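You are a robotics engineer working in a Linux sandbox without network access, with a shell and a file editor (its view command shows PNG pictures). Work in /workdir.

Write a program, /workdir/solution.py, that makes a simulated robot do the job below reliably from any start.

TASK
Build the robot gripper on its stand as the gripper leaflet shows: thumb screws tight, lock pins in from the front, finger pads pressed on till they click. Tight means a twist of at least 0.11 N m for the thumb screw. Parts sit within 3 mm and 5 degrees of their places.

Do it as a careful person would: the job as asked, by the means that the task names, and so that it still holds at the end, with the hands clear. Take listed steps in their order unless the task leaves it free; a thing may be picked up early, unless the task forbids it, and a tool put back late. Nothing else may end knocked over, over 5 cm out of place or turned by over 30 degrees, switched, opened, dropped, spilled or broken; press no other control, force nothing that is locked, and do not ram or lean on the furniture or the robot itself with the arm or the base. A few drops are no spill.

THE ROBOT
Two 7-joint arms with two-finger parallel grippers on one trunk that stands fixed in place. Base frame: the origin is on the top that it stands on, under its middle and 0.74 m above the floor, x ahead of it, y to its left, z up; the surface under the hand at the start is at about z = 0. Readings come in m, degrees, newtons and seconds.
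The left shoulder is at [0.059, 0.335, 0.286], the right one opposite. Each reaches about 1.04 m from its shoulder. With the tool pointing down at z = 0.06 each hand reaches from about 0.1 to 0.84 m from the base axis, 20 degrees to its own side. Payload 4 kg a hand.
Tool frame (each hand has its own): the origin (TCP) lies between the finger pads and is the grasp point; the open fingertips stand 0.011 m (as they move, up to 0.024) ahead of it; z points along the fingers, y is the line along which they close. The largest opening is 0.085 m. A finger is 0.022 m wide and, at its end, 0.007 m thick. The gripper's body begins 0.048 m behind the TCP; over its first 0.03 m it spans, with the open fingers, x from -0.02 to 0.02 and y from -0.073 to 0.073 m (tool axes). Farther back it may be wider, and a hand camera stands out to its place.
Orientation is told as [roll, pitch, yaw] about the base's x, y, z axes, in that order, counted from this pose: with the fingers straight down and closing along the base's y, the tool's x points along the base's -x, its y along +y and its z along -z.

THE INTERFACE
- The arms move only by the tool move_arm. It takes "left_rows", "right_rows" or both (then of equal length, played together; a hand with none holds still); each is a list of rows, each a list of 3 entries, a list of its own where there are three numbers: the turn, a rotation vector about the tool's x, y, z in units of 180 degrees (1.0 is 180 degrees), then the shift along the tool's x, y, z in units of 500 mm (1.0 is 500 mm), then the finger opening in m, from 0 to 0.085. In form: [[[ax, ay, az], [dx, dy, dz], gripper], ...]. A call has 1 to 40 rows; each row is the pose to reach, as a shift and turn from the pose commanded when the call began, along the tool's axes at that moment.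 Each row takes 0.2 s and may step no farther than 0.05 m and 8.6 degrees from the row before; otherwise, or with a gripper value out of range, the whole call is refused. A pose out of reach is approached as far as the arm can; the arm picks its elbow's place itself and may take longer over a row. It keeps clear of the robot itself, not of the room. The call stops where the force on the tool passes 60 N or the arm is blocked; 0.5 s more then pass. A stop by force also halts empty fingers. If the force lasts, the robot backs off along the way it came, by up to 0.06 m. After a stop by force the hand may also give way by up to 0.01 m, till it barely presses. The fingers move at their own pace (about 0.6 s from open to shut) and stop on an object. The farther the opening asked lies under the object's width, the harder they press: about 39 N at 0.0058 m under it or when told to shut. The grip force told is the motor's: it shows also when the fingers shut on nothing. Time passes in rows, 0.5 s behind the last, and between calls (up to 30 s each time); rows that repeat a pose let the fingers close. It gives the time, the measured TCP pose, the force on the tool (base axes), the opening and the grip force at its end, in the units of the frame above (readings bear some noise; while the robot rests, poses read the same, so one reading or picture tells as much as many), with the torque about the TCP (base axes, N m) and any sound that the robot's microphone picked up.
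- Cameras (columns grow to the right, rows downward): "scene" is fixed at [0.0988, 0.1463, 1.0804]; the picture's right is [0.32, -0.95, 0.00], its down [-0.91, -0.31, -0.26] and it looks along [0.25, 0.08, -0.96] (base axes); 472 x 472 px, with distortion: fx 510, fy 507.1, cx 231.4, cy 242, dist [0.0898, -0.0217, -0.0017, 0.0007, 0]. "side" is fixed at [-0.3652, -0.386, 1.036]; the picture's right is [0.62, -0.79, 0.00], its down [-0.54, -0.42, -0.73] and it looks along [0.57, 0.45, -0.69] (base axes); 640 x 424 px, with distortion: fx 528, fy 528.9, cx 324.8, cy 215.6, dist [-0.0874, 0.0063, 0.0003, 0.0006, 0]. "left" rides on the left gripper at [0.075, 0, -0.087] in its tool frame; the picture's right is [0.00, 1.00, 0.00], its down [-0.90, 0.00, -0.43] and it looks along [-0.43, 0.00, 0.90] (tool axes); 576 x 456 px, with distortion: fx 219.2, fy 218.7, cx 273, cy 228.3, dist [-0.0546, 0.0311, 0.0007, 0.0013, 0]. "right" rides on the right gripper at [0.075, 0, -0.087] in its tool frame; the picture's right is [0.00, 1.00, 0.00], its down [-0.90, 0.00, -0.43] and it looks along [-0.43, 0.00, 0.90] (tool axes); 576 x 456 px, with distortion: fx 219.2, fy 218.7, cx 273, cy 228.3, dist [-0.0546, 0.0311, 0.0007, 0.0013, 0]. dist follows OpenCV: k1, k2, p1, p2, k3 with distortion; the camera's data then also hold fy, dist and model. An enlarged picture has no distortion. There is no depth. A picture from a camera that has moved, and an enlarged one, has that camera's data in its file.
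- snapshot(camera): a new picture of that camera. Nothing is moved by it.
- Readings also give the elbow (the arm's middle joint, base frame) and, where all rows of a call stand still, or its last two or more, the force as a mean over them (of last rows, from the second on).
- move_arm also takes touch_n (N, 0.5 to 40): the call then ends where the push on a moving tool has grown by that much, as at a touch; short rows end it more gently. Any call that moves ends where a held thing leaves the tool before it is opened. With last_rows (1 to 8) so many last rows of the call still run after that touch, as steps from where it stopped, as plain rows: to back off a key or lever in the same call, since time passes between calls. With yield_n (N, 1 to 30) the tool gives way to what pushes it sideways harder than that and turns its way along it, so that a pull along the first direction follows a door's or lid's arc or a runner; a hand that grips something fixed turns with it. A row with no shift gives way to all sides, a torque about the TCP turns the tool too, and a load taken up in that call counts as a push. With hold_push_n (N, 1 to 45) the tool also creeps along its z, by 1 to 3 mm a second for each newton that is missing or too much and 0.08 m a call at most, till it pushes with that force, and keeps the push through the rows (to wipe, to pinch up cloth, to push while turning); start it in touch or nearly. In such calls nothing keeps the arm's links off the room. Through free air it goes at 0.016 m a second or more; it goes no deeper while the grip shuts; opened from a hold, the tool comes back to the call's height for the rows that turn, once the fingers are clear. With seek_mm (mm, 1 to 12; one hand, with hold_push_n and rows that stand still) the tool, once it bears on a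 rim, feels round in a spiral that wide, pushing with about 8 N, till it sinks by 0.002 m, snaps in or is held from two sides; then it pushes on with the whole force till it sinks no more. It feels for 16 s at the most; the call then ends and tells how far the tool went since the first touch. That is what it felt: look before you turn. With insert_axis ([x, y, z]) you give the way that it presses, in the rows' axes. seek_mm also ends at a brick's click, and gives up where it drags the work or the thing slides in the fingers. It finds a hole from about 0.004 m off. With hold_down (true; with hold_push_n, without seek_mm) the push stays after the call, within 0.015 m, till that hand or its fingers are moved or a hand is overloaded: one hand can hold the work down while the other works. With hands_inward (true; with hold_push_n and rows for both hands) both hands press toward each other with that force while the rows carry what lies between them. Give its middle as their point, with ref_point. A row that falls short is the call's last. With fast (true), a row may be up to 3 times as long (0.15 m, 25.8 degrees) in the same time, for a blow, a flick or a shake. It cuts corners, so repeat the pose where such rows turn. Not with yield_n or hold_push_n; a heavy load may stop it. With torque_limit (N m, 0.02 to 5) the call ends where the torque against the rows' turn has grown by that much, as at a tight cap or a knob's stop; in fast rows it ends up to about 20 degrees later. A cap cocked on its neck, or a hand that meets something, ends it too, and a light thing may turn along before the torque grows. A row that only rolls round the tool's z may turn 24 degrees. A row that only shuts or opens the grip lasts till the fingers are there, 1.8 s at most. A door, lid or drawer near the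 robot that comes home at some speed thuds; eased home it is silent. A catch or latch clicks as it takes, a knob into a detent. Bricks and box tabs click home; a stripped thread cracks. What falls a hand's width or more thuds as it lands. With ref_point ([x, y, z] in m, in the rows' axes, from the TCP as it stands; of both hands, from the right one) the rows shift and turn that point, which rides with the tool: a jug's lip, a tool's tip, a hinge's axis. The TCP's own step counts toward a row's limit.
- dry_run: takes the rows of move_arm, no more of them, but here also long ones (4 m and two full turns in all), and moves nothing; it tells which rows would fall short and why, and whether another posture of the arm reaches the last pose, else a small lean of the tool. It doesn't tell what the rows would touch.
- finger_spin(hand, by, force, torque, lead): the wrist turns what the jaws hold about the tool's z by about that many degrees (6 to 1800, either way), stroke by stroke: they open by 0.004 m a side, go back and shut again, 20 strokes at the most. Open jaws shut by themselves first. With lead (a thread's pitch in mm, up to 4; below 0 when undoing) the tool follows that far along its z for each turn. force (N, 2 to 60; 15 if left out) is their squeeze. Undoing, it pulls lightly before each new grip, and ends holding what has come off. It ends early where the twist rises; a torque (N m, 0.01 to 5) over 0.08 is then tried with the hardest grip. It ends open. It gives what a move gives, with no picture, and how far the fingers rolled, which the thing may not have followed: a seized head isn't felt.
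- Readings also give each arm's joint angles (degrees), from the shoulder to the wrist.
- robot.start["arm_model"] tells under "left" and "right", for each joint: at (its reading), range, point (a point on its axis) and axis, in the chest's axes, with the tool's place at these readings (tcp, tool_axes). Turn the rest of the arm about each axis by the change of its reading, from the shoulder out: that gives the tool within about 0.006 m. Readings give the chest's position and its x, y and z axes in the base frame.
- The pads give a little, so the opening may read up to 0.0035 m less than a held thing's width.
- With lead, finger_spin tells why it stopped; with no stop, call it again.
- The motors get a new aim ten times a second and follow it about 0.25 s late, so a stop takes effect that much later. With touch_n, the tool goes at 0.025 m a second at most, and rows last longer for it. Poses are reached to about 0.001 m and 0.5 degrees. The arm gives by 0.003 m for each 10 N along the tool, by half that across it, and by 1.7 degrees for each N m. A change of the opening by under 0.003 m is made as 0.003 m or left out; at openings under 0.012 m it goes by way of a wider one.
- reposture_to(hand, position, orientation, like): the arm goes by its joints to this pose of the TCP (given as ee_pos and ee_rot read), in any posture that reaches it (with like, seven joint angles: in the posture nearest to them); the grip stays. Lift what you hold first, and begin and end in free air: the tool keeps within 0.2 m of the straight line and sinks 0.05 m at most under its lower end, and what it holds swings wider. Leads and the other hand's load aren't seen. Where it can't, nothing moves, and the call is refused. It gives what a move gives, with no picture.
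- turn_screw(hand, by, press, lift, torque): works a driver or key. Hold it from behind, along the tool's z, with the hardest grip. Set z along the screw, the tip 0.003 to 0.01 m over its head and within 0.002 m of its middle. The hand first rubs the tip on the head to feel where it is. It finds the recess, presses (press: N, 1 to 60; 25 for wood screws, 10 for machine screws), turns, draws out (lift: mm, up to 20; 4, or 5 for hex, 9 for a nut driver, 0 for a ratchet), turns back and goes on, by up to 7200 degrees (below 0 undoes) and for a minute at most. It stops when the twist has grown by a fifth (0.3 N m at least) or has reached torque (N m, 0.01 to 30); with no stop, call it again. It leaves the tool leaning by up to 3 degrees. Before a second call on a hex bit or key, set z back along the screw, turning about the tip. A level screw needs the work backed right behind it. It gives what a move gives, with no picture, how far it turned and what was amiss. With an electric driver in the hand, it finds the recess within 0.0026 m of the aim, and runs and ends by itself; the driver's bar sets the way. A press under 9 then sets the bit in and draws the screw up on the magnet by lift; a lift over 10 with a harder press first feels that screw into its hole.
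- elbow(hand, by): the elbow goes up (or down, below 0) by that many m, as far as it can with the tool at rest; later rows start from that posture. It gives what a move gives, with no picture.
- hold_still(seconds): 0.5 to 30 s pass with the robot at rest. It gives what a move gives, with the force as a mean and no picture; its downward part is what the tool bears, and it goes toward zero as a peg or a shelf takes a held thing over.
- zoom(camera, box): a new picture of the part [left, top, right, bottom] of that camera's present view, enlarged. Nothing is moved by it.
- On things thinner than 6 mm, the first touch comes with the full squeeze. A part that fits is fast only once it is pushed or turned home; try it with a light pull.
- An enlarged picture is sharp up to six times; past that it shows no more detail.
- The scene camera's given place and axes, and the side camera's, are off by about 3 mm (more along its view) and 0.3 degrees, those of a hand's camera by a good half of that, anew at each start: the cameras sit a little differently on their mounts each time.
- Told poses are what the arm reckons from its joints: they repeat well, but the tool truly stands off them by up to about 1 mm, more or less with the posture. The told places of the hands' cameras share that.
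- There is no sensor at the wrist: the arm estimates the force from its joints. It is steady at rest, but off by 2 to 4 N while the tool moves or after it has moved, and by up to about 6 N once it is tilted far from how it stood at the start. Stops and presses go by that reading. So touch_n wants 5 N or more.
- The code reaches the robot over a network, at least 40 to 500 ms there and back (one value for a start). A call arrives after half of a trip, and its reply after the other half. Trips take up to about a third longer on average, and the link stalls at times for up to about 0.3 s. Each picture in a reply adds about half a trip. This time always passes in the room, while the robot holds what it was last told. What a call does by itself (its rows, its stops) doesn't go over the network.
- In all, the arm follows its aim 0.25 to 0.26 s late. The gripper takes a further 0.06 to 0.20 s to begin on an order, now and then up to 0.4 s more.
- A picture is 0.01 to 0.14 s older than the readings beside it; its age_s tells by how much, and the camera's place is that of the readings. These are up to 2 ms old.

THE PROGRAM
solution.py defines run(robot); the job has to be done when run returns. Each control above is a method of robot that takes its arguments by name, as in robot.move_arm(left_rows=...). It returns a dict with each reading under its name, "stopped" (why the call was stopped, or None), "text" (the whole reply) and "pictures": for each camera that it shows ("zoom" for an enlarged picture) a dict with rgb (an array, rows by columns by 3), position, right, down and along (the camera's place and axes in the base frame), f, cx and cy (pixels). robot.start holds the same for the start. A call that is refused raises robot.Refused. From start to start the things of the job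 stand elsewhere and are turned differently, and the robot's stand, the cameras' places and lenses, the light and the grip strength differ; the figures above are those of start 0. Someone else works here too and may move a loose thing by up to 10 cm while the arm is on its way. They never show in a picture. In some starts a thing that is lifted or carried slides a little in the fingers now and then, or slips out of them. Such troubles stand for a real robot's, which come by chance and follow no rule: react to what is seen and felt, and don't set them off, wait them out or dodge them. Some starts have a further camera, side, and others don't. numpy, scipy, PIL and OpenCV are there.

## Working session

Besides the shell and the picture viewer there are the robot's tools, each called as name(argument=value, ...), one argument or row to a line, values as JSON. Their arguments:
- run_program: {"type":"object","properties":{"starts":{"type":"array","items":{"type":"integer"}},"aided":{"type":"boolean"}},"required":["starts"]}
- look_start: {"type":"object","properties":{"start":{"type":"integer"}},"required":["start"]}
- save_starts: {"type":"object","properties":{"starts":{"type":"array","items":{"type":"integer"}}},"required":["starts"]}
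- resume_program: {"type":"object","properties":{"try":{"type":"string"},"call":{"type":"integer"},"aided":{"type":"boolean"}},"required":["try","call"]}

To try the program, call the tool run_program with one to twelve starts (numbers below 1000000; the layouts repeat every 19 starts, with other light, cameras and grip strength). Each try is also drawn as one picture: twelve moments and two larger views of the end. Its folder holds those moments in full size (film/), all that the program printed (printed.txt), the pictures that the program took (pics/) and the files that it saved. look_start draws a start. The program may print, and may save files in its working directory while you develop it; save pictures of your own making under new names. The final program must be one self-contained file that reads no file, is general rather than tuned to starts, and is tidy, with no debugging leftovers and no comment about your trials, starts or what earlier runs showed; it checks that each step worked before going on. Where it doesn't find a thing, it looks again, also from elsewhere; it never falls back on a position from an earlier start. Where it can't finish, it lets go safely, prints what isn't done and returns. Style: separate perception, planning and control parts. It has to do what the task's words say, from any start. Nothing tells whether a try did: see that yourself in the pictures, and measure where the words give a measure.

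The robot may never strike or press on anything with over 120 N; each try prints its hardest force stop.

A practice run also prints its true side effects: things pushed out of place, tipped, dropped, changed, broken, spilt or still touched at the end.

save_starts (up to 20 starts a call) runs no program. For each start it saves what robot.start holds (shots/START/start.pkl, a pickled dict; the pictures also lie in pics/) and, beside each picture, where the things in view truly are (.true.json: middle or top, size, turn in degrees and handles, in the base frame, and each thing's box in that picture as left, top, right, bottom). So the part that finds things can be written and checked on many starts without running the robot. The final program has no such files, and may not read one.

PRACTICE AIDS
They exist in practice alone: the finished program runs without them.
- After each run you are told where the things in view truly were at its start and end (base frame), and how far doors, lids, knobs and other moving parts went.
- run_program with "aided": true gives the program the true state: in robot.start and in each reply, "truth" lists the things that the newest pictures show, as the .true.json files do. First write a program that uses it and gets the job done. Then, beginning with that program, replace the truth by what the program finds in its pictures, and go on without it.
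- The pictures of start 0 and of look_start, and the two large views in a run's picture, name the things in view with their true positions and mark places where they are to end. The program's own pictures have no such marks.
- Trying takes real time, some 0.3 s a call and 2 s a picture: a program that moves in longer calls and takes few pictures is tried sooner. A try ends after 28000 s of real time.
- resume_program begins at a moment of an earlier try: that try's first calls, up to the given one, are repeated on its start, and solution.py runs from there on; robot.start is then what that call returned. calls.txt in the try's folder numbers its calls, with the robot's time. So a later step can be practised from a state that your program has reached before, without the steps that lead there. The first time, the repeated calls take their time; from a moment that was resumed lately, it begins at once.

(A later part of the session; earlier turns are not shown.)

```bash
cd /workdir; ls; ls dev; wc -l dev/m*.py; ls runs
```

```text
dev
mont.py
pics
runs
shots
show.py
solution.py
start0
tmp
__pycache__
build.py
data.py
devrun.py
ed.py
harness.py
lg
m00_base.py
m10_solid.py
m11_parts.py
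m12_kinds.py
m20_view.py
m21_search.py
m22_scene.py
m30_kin.py
m31_room.py
m32_motion.py
m33_grasp.py
m40_arm.py
m41_hands.py
m42_handle.py
m50_job.py
meas.py
old_solid.py
old_view.py
ov
xl.py
    83 dev/m00_base.py
   186 dev/m10_solid.py
   150 dev/m11_parts.py
   112 dev/m12_kinds.py
   180 dev/m20_view.py
   226 dev/m21_search.py
   161 dev/m22_scene.py
   100 dev/m30_kin.py
    78 dev/m31_room.py
   157 dev/m32_motion.py
   273 dev/m33_grasp.py
   117 dev/m40_arm.py
   117 dev/m41_hands.py
   175 dev/m42_handle.py
    50 dev/m50_job.py
    77 dev/meas.py
  2242 total
002_start0
003_start2
004_start9
005_start11
005_start2
006_start28
006_start9
007_start0
007_start1
007_start2
007_start3
007_start4
007_start5
007_start6
007_start7
007_start8
007_start9
008_start10
008_start11
008_start12
008_start13
008_start14
008_start15
008_start16
008_start17
008_start18
009_start0
010_start0
011_start0
012_start0
013_start0
```

```bash
cd /workdir/dev; cat m00_base.py m10_solid.py m11_parts.py m12_kinds.py
```

```text
"""Builds the robot gripper on its stand, step by step as its leaflet shows.

The file has five parts: geometry and the shapes of the things, perception
(finding those shapes in pictures), planning (grasps, postures, paths), control
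(the robot's calls) and the job itself. Poses are 4 x 4 matrices in the base
frame and lengths are in metres, unless a name or a comment says otherwise.
"""
import copy
import functools
import itertools

import cv2
import numpy as np
from scipy.spatial import ConvexHull
from scipy.spatial.transform import Rotation

cv2.setNumThreads(1)

# ============================================================================
# Geometry
# ============================================================================

MM = 0.001
X, Y, Z = np.eye(3)
HANDS = ("left", "right")
TOOL_DOWN = np.diag([-1.0, 1.0, -1.0])


def unit(v):
    v = np.asarray(v, float)
    return v / np.maximum(np.linalg.norm(v, axis=-1, keepdims=True), 1e-12)


def turn(axis, degrees):
    return Rotation.from_rotvec(unit(axis) * np.radians(degrees)).as_matrix()


def pose(position=(0, 0, 0), rotation=None):
    T = np.eye(4)
    T[:3, 3] = position
    if rotation is not None:
        T[:3, :3] = rotation
    return T


def inverse(T):
    return pose(-T[:3, :3].T @ T[:3, 3], T[:3, :3].T)


def place(T, points):
    return np.asarray(points) @ T[:3, :3].T + T[:3, 3]


def shifted(T, offset):
    """The pose moved by an offset given in the base frame."""
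    return pose(T[:3, 3] + offset, T[:3, :3])


def rotvec(R):
    return Rotation.from_matrix(R).as_rotvec()


def angle(a, b):
    return np.degrees(np.arccos(np.clip(unit(a) @ unit(b), -1, 1)))


def apart(A, B):
    """Distance and angle (degrees) between two poses."""
    return (np.linalg.norm(A[:3, 3] - B[:3, 3]),
            np.degrees(np.linalg.norm(rotvec(A[:3, :3].T @ B[:3, :3]))))


def between(A, B, share):
    spin = Rotation.from_rotvec(rotvec(A[:3, :3].T @ B[:3, :3]) * share).as_matrix()
    return pose(A[:3, 3] + (B[:3, 3] - A[:3, 3]) * share, A[:3, :3] @ spin)


def heading(v):
    return np.degrees(np.arctan2(v[1], v[0]))


def wrap(degrees):
    return (degrees + 180) % 360 - 180
from m00_base import *
# ---8<---
# ============================================================================
# Shapes
# ============================================================================

PAINTS = ("steel", "white", "dark", "red", "orange", "yellow", "brass", "green")


def block(x, y, z):
    """Corners of a box; a single number is a size centred on zero."""
    spans = [(-s / 2, s / 2) if np.isscalar(s) else s for s in (x, y, z)]
    return np.array(list(itertools.product(*spans)), float)


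def lathe(*rings, at=(0, 0), sides=24):
    """Corners of a round body about z from its rings, each (diameter, z)."""
    a = np.arange(sides) * 2 * np.pi / sides
    return np.vstack([np.c_[at[0] + d / 2 * np.cos(a), at[1] + d / 2 * np.sin(a), np.full(sides, z)]
                      for d, z in rings])


def rod(diameter, z, at=(0, 0)):
    return lathe((diameter, z[0]), (diameter, z[1]), at=at)


def cross_rod(diameter, y, at):
    """Corners of a cylinder along y, at a place given as (x, z)."""
    return rod(diameter, y, at)[:, [0, 2, 1]]


def directions(count):
    """Directions spread evenly over the sphere."""
    n = np.arange(count) + 0.5
    z, a = 1 - 2 * n / count, n * np.pi * (3 - np.sqrt(5))
    return np.c_[np.sqrt(1 - z * z) * np.cos(a), np.sqrt(1 - z * z) * np.sin(a), z]


class Solid:
    """A convex body from corners in mm; with the paint "hole" it cuts the bodies listed before it."""

    def __init__(self, corners, paint, rounding=0.0):
        self.corners, self.paint, self.rounding = np.array(corners, float) * MM, paint, rounding * MM
        hull = ConvexHull(self.corners)
        self.planes = hull.equations[np.unique(hull.equations.round(5), axis=0, return_index=True)[1]]
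        self.triangles, self.normals = self.corners[hull.simplices], hull.equations[:, :3]
        self.neighbours = hull.neighbors

    def depth(self, points):
        """How far points lie inside the solid (below zero: outside)."""
        return -(points @ self.planes[:, :3].T + self.planes[:, 3]).max(-1)

    def ridges(self, spacing):
        """Points along the edges, with direction, both faces' normals and the length each stands for."""
        face, corner = np.nonzero((self.neighbours > np.arange(len(self.normals))[:, None])
                                  & (np.einsum("fi,fki->fk", self.normals, self.normals[self.neighbours]) < 0.9999))
        a, b = (self.triangles[face, (corner + k) % 3] for k in (1, 2))
        length = np.linalg.norm(b - a, axis=1)
        count = np.maximum(1, np.round(length / spacing - 0.01)).astype(int)
        share = np.concatenate([(np.arange(n) + 0.5) / n for n in count])[:, None]
        n = np.repeat(np.arange(len(face)), count)
        return np.c_[a[n] + (b - a)[n] * share, unit(b - a)[n], self.normals[face][n],
                     self.normals[self.neighbours[face, corner]][n], (length / count)[n]]

    def skin(self, spacing):
        """Points spread over the faces, with their normals."""
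        a, b, c = self.triangles.swapaxes(0, 1)
        area = np.linalg.norm(np.cross(b - a, c - a), axis=1) / 2
        steps = np.arange(max(2, int(area.sum() / spacing ** 2))) + 0.5
        face = np.searchsorted(np.cumsum(area), steps / len(steps) * area.sum())
        u, v = np.sqrt(steps * 0.7548777 % 1)[:, None], (steps * 0.5698403 % 1)[:, None]
        return a[face] * (1 - u) + (b[face] * (1 - v) + c[face] * v) * u, self.normals[face]

    def crossing(self, starts, rays, grow):
        """Where along rays (0 at their starts, 1 at their ends) they enter and leave the solid."""
        height = starts @ self.planes[:, :3].T + self.planes[:, 3] - grow
        slope = rays @ self.planes[:, :3].T
        at = -height / np.where(np.abs(slope) < 1e-12, 1e-12, slope)
        return (np.where(slope <= -1e-12, at, 0).max(1, initial=0),
                np.where(slope > -1e-12, at, 1).min(1, initial=1))


class Shape:
    """A rigid thing made of solids and holes, with the edges and paints that a camera sees of it."""

    SIGHTS = directions(400)
    EDGE_MARKS, PAINT_MARKS = 72, 24

    def __init__(self, pieces, spacing=1.2):
        self.pieces, self.spacing = pieces, spacing * MM
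        self.solids = [s for s in pieces if s.paint != "hole"]
        self.corners = np.vstack([s.corners for s in self.solids])
        self.middle = (self.corners.min(0) + self.corners.max(0)) / 2
        self.radius = np.linalg.norm(self.corners - self.middle, axis=1).max()
        self._marks = {}

    def filled(self, points, margin=0.0):
        inside = np.zeros(points.shape[:-1], bool)
        for piece in self.pieces:
            within = piece.depth(points) > (margin if piece.paint == "hole" else -margin)
            inside = inside & ~within if piece.paint == "hole" else inside | within
        return inside

    def edges(self):
        """Rows of: point, direction, two normals, length, rounding, is smooth, can be a contour."""
        rows = []
        a = (np.arange(8) + 0.5)[:, None, None] * np.pi / 4
        for piece in self.pieces:
            e = piece.ridges(self.spacing)
            ring = np.cos(a) * e[:, 6:9] + np.sin(a) * np.cross(e[:, 3:6], e[:, 6:9])
            share = self.filled(e[:, :3] + 0.1 * MM * ring).sum(0)
            smooth = np.sum(e[:, 6:9] * e[:, 9:12], 1) > 0.9
            outer = (share > 0) & (share < 4)
            inlay = piece.paint != "hole" and not any(
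                s is not piece and s.paint == piece.paint and (s.depth(piece.corners) > -0.1 * MM).any()
                for s in self.solids)
            keep = np.where(smooth, (share > 0) & (share <= 4) & (piece.paint != "hole"),
                            (share > 0) & (share < 8) & ((share != 4) | inlay))
            rows.append(np.c_[e, np.where(outer, piece.rounding, 0), smooth, outer | smooth][keep])
        return np.vstack(rows)

    def skin(self):
        """Rows of: a point on the surface, its normal and its paint."""
        rows = []
        for solid in self.solids:
            points, normals = solid.skin(self.radius / 12)
            bare = self.filled(points - 0.1 * MM * normals) & ~self.filled(points + 0.1 * MM * normals)
            rows.append(np.c_[points, normals, np.full(len(points), PAINTS.index(solid.paint))][bare])
        return np.vstack(rows)

    def hides(self, points, eye):
        """Which points the shape hides from an eye; both are in the shape's frame."""
        rays = eye - points
        nearest = np.clip(np.sum((self.middle - points) * rays, 1) / np.sum(rays * rays, 1), 0, 1)
        near = np.linalg.norm(points + nearest[:, None] * rays - self.middle, axis=1) < self.radius
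        hidden = np.zeros(len(points), bool)
        if near.any():
            starts, rays, gaps = points[near], rays[near], []
            for piece in reversed(self.pieces):
                if piece.paint == "hole":
                    gaps.append(piece.crossing(starts, rays, 0.05 * MM))
                    continue
                enter, leave = piece.crossing(starts, rays, -0.05 * MM)
                blocked = enter < leave
                for begin, end in gaps:
                    blocked &= (begin > enter) | (end < leave)
                hidden[near] |= blocked
        return hidden

    def edges_facing(self, eye):
        """The numbers of the edge points that an eye sees."""
        rays = eye - self.edges[:, :3]
        first, second = (np.sum(self.edges[:, k:k + 3] * rays, 1) > 0 for k in (6, 9))
        chosen = np.flatnonzero((first != second) | (self.edges[:, 14] == 0))
        return chosen[~self.hides(self.edges[chosen, :3], eye)]

    def outline(self, eye, chosen):
        """Where those edges appear to the eye, with their directions and weights."""
        e = self.edges[chosen]
        point, along, first, second, rounding = e[:, :3], e[:, 3:6], e[:, 6:9], e[:, 9:12], e[:, 13:14]
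        ray, out = unit(eye - point), unit(first + second)
        contour = (np.sum(first * ray, 1) * np.sum(second * ray, 1) < 0) & (e[:, 15] > 0)
        across = np.cross(along, ray)
        rim = unit(across) * np.sign(np.sum(across * out, 1))[:, None]
        core = point - rounding * (first + second) / (1 + np.sum(first * second, 1))[:, None]
        weight = e[:, 12] / MM * np.linalg.norm(across, axis=1) * np.where(contour, 1.0, 0.4)
        return core + rounding * np.where(contour[:, None], rim, out), along, weight

    def marks(self, sights):
        """For each line of sight a fixed number of edge and paint points: rows of point, direction, paint."""
        nearest = np.argmax(sights @ self.SIGHTS.T, -1)
        for n in set(nearest) - set(self._marks):
            eye = self.middle + self.SIGHTS[n] * 0.4
            points, along, weight = self.outline(eye, self.edges_facing(eye))
            skin = self.skin[~self.hides(self.skin[:, :3], eye)]
            shown = np.abs(skin[:, 3:6] @ self.SIGHTS[n])
            self._marks[n] = np.vstack([
                np.c_[points, along, -np.ones(len(points))][sample_evenly(weight, self.EDGE_MARKS)],
                skin[sample_evenly(shown, self.PAINT_MARKS)]]).astype(np.float32)
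        return np.array([self._marks[n] for n in nearest])


def sample_evenly(weights, count):
    return np.searchsorted(np.cumsum(weights), (np.arange(count) + 0.5) / count * weights.sum())
from m10_solid import *
# ---8<---
def housing_shape():
    """The housing on its stand: origin in the middle of its top, x to the right, y to the back."""
    pieces = [Solid(block(148, 54, (-33.3, 0)), "dark", 1.4),
              Solid(block(101, 44.6, (-11.8, 0)), "hole"),
              Solid(block(100.9, 44.5, (-12.5, -11.75)), "steel"),
              Solid(lathe((5.9, -12), (5.9, -0.3), (4.3, 0.5)), "steel"),
              Solid(block(120, 90, (-70, -62.3)), "steel", 1.0),
              Solid(block(25.4, (-40.6, -27), (-28.6, -9.8)), "steel", 0.4),
              Solid(block(18.5, (-37.25, -28.65), (-26.5, -9.8)), "hole")]
    for x in (-1, 1):
        pieces += [Solid(rod(10.6, (-3, 0), (64 * x, 0)), "brass"),
                   Solid(rod(5.6, (-12, 0), (64 * x, 0)), "hole"),
                   Solid(block(19.5, (-41.45, -27), (-28.6, -9.8)) + 62 * x * X, "steel", 0.4),
                   Solid(block(12.6, (-38.2, -27.6), (-26, -9.8)) + 62 * x * X, "hole")]
    return Shape(pieces, 2.2)


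def board_shape():
    """A parts board with the block for its pin and the bar for its screw and sensor."""
    return Shape([Solid(block(240, 200, (0, 8)), "white", 0.3),
                  Solid(block(21.6, 23.8, (8, 36)) + [-79, -46, 0], "white", 0.3),
                  Solid(block(81.3, 23.8, (8, 19)) + [55, 4, 0], "white", 0.3)], 3.0)


def cradle_shape():
    """What the cover's board has besides: an empty socket and the cover's rails."""
    return Shape([Solid(block(31.8, 19.6, (8, 21.5)) - 60 * Y, "white", 0.3),
                  Solid(block(19, 9, (8, 21.5)) - 60 * Y, "hole"),
                  *[Solid(block(8, 50, (8, 16)) + [x, 68, 0], "white") for x in (-30, 90)]], 2.0)


def leaflet_shape(*profile):
    """The leaflet, or a part of it, from its side's corners: origin in the middle of its front foot."""
    return Shape([Solid([(x, y, z) for x in (-210, 210) for y, z in profile], "white")], 6.0)


def pinion_shape():
    tooth = np.array([(r, side * width / 2, z) for r, width in ((9.3, 3.0), (11.5, 3.3), (13.7, 1.1))
                      for side in (-1, 1) for z in (0, 11)])
    return Shape([Solid(rod(19.3, (0, 11)), "brass"),
                  *[Solid(tooth @ turn(Z, a).T, "brass") for a in range(0, 360, 30)],
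                  Solid(lathe((14, 11), (14, 23.3), (12.6, 24)), "brass"),
                  Solid(rod(6.4, (0, 24)), "hole")])


def rack_shape():
    """A rack: origin under its post, the bar along x."""
    tooth = np.array([(side * width / 2, y, z) for width, y in ((5.2, -14.6), (1.3, -10.3))
                      for side in (-1, 1) for z in (0, 11.5)])
    return Shape([Solid(block((-8.9, 62.9), (-21.7, -14.6), (0, 11.5)), "steel", 0.3),
                  Solid(block((-8.9, 8.9), (-14.6, 7.9), (0, 11.5)), "steel", 0.3),
                  *[Solid(tooth + (13 + 2 * np.pi * n) * X, "steel") for n in range(8)],
                  Solid(block(11.9, 15.9, (11.5, 35.8)), "steel", 0.8),
                  Solid(cross_rod(5.4, (-7.95, 7.95), (0, 26.7)), "hole")])


def cover_shape():
    pieces = [Solid(block(148, 54, (0, 4.8)), "green", 1.0), Solid(rod(14.35, (0, 4.8)), "hole")]
    for x in (-1, 1):
        pieces += [Solid(rod(6.4, (0, 4.8), (64 * x, 0)), "hole"),
                   Solid(block((22.65 * x, 47.3 * x), 16.6, (0, 4.8)), "hole")]
    return Shape(pieces, 2.0)


def screw_shape():
    return Shape([Solid(rod(5.8, (0, 11)), "steel"), Solid(rod(11, (11, 22.3)), "steel"),
                  Solid(lathe((18, 22.3), (19.9, 23.3), (19.9, 34), (18, 35)), "dark")], 1.0)


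def finger_shape():
    """A finger: origin under its socket, cranked toward x."""
    shank = np.vstack([block(19.6, 18.8, (24.3, 24.4)), block((8.4, 21.5), 18.8, (45, 50.2))])
    return Shape([Solid(block(22, 25.8, (0, 24.4)), "steel", 1.8), Solid(shank, "steel", 0.5),
                  Solid(block((11, 18.9), 13.9, (50.2, 68.3)), "steel", 1.4),
                  Solid(block(12.5, 16.5, (0, 19)), "hole"),
                  Solid(cross_rod(5.4, (-12.9, 12.9), (0, 9.5)), "hole")])


def pin_shape():
    """A lock pin: origin under its head, which is up."""
    return Shape([Solid(lathe((2.5, -27), (5, -24), (5, 0)), "steel"),
                  Solid(lathe((10.8, 0), (12.8, 1), (12.8, 14.6), (11.9, 15.65), (9.8, 16.1)), "red")], 1.0)


def pad_shape():
    return Shape([Solid(block(14.7, 20.9, (0, 22)), "orange", 1.8), Solid(block(8, 14, (0, 18)), "hole")], 1.0)


def sensor_shape():
    return Shape([Solid(block(12, 10, (0, 40)), "yellow", 1.2), Solid(rod(7.5, (40, 49)), "steel")], 1.0)


def camera_shape():
    """The wrist camera: origin under its body, the plug toward y."""
    return Shape([Solid(block(43.7, 20.4, (0, 21.5)), "dark", 1.8),
                  Solid(block(17.9, (1, 9), (-16, 0)), "steel", 0.5),
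                  *[Solid(rod(12, (21.5, 22.3), (x, 0)), "steel") for x in (-11, 11)]])


def fingertip(opening):
    """How far the fingertips stand ahead of the TCP."""
    return np.sqrt(0.0575 ** 2 - (opening / 2 - 0.0057) ** 2) - 0.033


def pad_solids(opening):
    """The hand's two pads, in the tool's frame."""
    half, tip, a = opening / 2 / MM, fingertip(opening) / MM, np.radians(np.arange(0, 91, 15))
    rim = [(x * (6 + 5 * np.cos(t)), tip - 5 + 5 * np.sin(t)) for x in (-1, 1) for t in a]
    rim += [(-11, tip - 37.4), (11, tip - 37.4)]
    return [Solid([(x, side * (half + y), z) for x, z in rim for y in (0, 6.65)], "dark") for side in (-1, 1)]


def linkage_solids(opening):
    """The backs of the pads and the links that carry them."""
    half, tip = opening / 2 / MM, fingertip(opening) / MM
    joint, pivot = np.array([half + 7.5, tip - 44.5]), np.array([13.2, -77.5])
    swing = np.arctan2(*(joint - pivot)) - np.arctan2(37, 44)
    crank = np.array([30.6, -83.5]) + 31.7 * np.array([np.cos(swing + 0.12), -np.sin(swing + 0.12)])
    knuckle = joint + [18, -6.5]
    a = np.radians(np.arange(0, 360, 45))

    def link(*ends):
        return np.array([(x, y + 6.3 * np.cos(t), z + 6.3 * np.sin(t))
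                         for (y, z), wide in ends for x in (-wide, wide) for t in a])

    bodies = [block(14.5, (half + 6.65, half + 13.4), (tip - 45, tip - 6.3)), link((joint, 14.5), (pivot, 19.5)),
              link((joint, 8), (knuckle, 8)), link((knuckle, 14.5), (crank, 14.5))]
    return [Solid(body * [1, side, 1], "dark") for body in bodies for side in (-1, 1)]


def palm_solids():
    """The rigid parts of the hand: palm, body, a box, the camera and its pod."""
    return [Solid(np.vstack([block(34, 40, (-50, -49)), block(36, 84, (-92, -82))]), "dark"),
            Solid(lathe((76, -92), (80, -150), (86, -200), sides=12), "dark"),
            Solid(block((-62, -35), 36, (-113, -72)), "dark"),
            Solid(block((35, 95), 28, (-120, -88)), "dark"),
            Solid(block((35, 86), 92, (-172, -132)), "steel")]


@functools.lru_cache(maxsize=64)
def _hand_shape(tenths):
    opening = tenths * MM / 10
    return Shape(pad_solids(opening) + linkage_solids(opening) + palm_solids()[:2])


def hand_shape(opening):
    """What a hand's camera sees of that hand."""
    return _hand_shape(round(opening / MM * 10))
from m11_parts import *
# ---8<---
class Kind:
    """A kind of part: its shape, where it may be gripped and where it belongs.

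    Every part goes in along its own -z. turns: how many times it matches itself round z.
    pinches: (box in mm, closing axis, cost). seats: its places, seen from the housing.
    host: the kind that receives it. travel: how far it goes in (mm). push: the force for that.
    falls: the last bit of that way (mm), which it may go by its weight.
    """

    def __init__(self, name, shape, turns, pinches, seats, host, travel, push, falls=0):
        self.name, self.shape, self.turns, self.pinches, self.seats = name, shape, turns, pinches, seats
        self.host, self.travel, self.push, self.falls = host, travel * MM, push, falls * MM
        self.likenesses = np.array([pose(rotation=turn(Z, 360 * n / turns)) for n in range(turns)])

    def rests(self):
        """The ways it can lie on a flat top: (its up direction, the angle at which it tips), upright first."""
        low, high = self.shape.corners.min(0), self.shape.corners.max(0)
        cloud = low + (high - low) * np.random.default_rng(0).random((20000, 3))
        weight = cloud[self.shape.filled(cloud)].mean(0) * ([0, 0, 1] if self.turns > 1 else 1)
        planes, found = Solid(self.shape.corners / MM, "steel").planes, []
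        heights = -(planes[:, :3] @ weight + planes[:, 3])
        for normal, height in zip(planes[:, :3], heights):
            lean = planes[:, :3] @ normal
            room = (heights - height * lean) / np.sqrt(np.maximum(1 - lean ** 2, 1e-12))
            tips = np.degrees(np.arctan2(room[lean < 0.9999].min(), height))
            if tips > 2 and all(angle(S[:3, :3] @ -normal, up) > 12 for S in self.likenesses for up, _ in found):
                found.append((-normal, tips))
        return sorted(found, key=lambda rest: (rest[0][2] < 0.99, -rest[1]))

    def ways_to_lie(self):
        """Up directions in three groups: the usual ones, the other steady ones, and all the rest."""
        usual = [up for up, tips in self.rests
                 if self.turns > 2 or tips > 0.9 * max(t for _, t in self.rests) or (up[2] > 0.99 and tips > 10)]
        ups = [*usual, *[up for up, _ in self.rests if all(up is not other for other in usual)]]
        for up in directions(70):
            if all(angle(S[:3, :3] @ up, other) > 14 for S in self.likenesses for other in ups):
                ups.append(up)
        return usual, ups[len(usual):len(self.rests)], ups[len(self.rests):]

    def levelled(self, T, within=4):
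        """The pose turned to lie exactly in one of the steady ways, if it nearly does."""
        ups = [T[:3, :3] @ S[:3, :3] @ up for up, _ in self.rests for S in self.likenesses]
        up, middle = max(ups, key=lambda v: v[2]), place(T, self.shape.middle)
        spin = Rotation.align_vectors([Z], [up])[0].as_matrix()
        return pose(middle + spin @ (T[:3, 3] - middle), spin @ T[:3, :3]) if angle(up, Z) < within else None

    def lying(self, up, yaw=0.0, at=(0, 0, 0)):
        """Its pose when it lies with that direction up, its middle over a point of the top."""
        R = turn(Z, yaw) @ Rotation.align_vectors([Z], [up])[0].as_matrix()
        middle = R @ self.shape.middle
        return pose(np.array(at) - [middle[0], middle[1], (self.shape.corners @ R.T)[:, 2].min()], R)

    def most_like(self, T, other):
        """The one of a pose's likenesses that is turned least from another pose."""
        if self.turns >= 24:
            x = T[:3, :3].T @ other[:3, 0]
            return T @ pose(rotation=turn(Z, heading(x)))
        return min(T @ self.likenesses, key=lambda S: apart(S, other)[1])


def seat(x, y, z, yaw=0):
    return pose(np.array([x, y, z]) * MM, turn(Z, yaw))


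def seat_pair(x, y, z):
    """A seat on the left and its mirror image, turned by half a turn."""
    return [seat(-x, y, z), seat(x, y, z, 180)]


HOUSING, BOARD, CRADLE = housing_shape(), board_shape(), cradle_shape()
HOLDERS = Shape(BOARD.pieces[1:])
LEAFLET = leaflet_shape((0, 0), (134, 265), (193, 0))
LOWEST_PANELS = leaflet_shape((0, 0), (45.5, 90), (46.5, 90), (1, 0))
HOUSING_TOP = 0.07

PINION = Kind("pinion", pinion_shape(), 12,
              [((14, 3, (11, 23.3)), 0, 0), ((27, 3, (0, 11)), 0, 2)],
              [seat(0, 0, -11.8)], None, 12.5, 8)
RACK = Kind("rack", rack_shape(), 1,
            [((11.9, 15, (11.5, 35)), 0, 0), ((11, 15.9, (11.5, 35)), 1, 0.5)],
            seat_pair(35, 0, -11.8), None, 12, 8)
COVER = Kind("cover", cover_shape(), 2,
             [(((x - 11, x + 11), 54, (0, 4.8)), 1, abs(x) / 40) for x in (0, -30, 30)],
             [seat(0, 0, 0)], None, 24, 8, 6)
SCREW = Kind("thumb screw", screw_shape(), 24,
             [((19.9, 3, (23, 34.5)), 0, 0)],
             seat_pair(64, 0, -6.2), COVER, 11, 5, 5)
FINGER = Kind("finger", finger_shape(), 1,
              [(((2, 21), 18.8, (36, 50)), 1, 0), (((11, 18.9), 13, (50.2, 67.5)), 0, 0.5),
               ((20, 25.8, (2, 23)), 1, 1)],
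              seat_pair(35, 0, 5.3), RACK, 19, 10)
PIN = Kind("lock pin", pin_shape(), 24,
           [((12.8, 3, (1, 15)), 0, 0)],
           [seat(x, -13, 14.85) @ pose(rotation=turn(X, 90)) for x in (-35, 35)], FINGER, 27, 20)
PAD = Kind("finger pad", pad_shape(), 2,
           [((14.7, 18, (2, 20.5)), 0, 0), ((12, 20.9, (2, 20.5)), 1, 0.2)],
           seat_pair(20.05, 0, 55.5), FINGER, 18, 28)
SENSOR = Kind("sensor", sensor_shape(), 2,
              [((12, 8, (20, 39)), 0, 0), ((10, 10, (20, 39)), 1, 0.3)],
              seat_pair(62, -32.9, -26), None, 16, 26)
CAMERA = Kind("wrist camera", camera_shape(), 1,
              [((43.7, 17, (2, 20)), 0, 0), ((40, 20.4, (2, 20)), 1, 0.5),
               ((17.9, (1.5, 8.5), (-15, -1)), 0, 1.5), *[((x, 17, (0, 21.9)), 2, 2) for x in ((-21, -10), (10, 21))]],
              [seat(0, -37.9, -9.8)], None, 16, 26)
STEPS = (PINION, RACK, COVER, SCREW, FINGER, PIN, PAD, SENSOR, CAMERA)
HOLDER_SEATS = {PIN: seat(-79, -58, 26) @ pose(rotation=turn(X, 90)), SCREW: seat(30, 4, 9.5),
                SENSOR: seat(82, 4, 8), COVER: seat(30, 68, 16)}
CRADLE_SEATS = [seat(0, -65, 24), seat(0, -55, 24, 180)]
```

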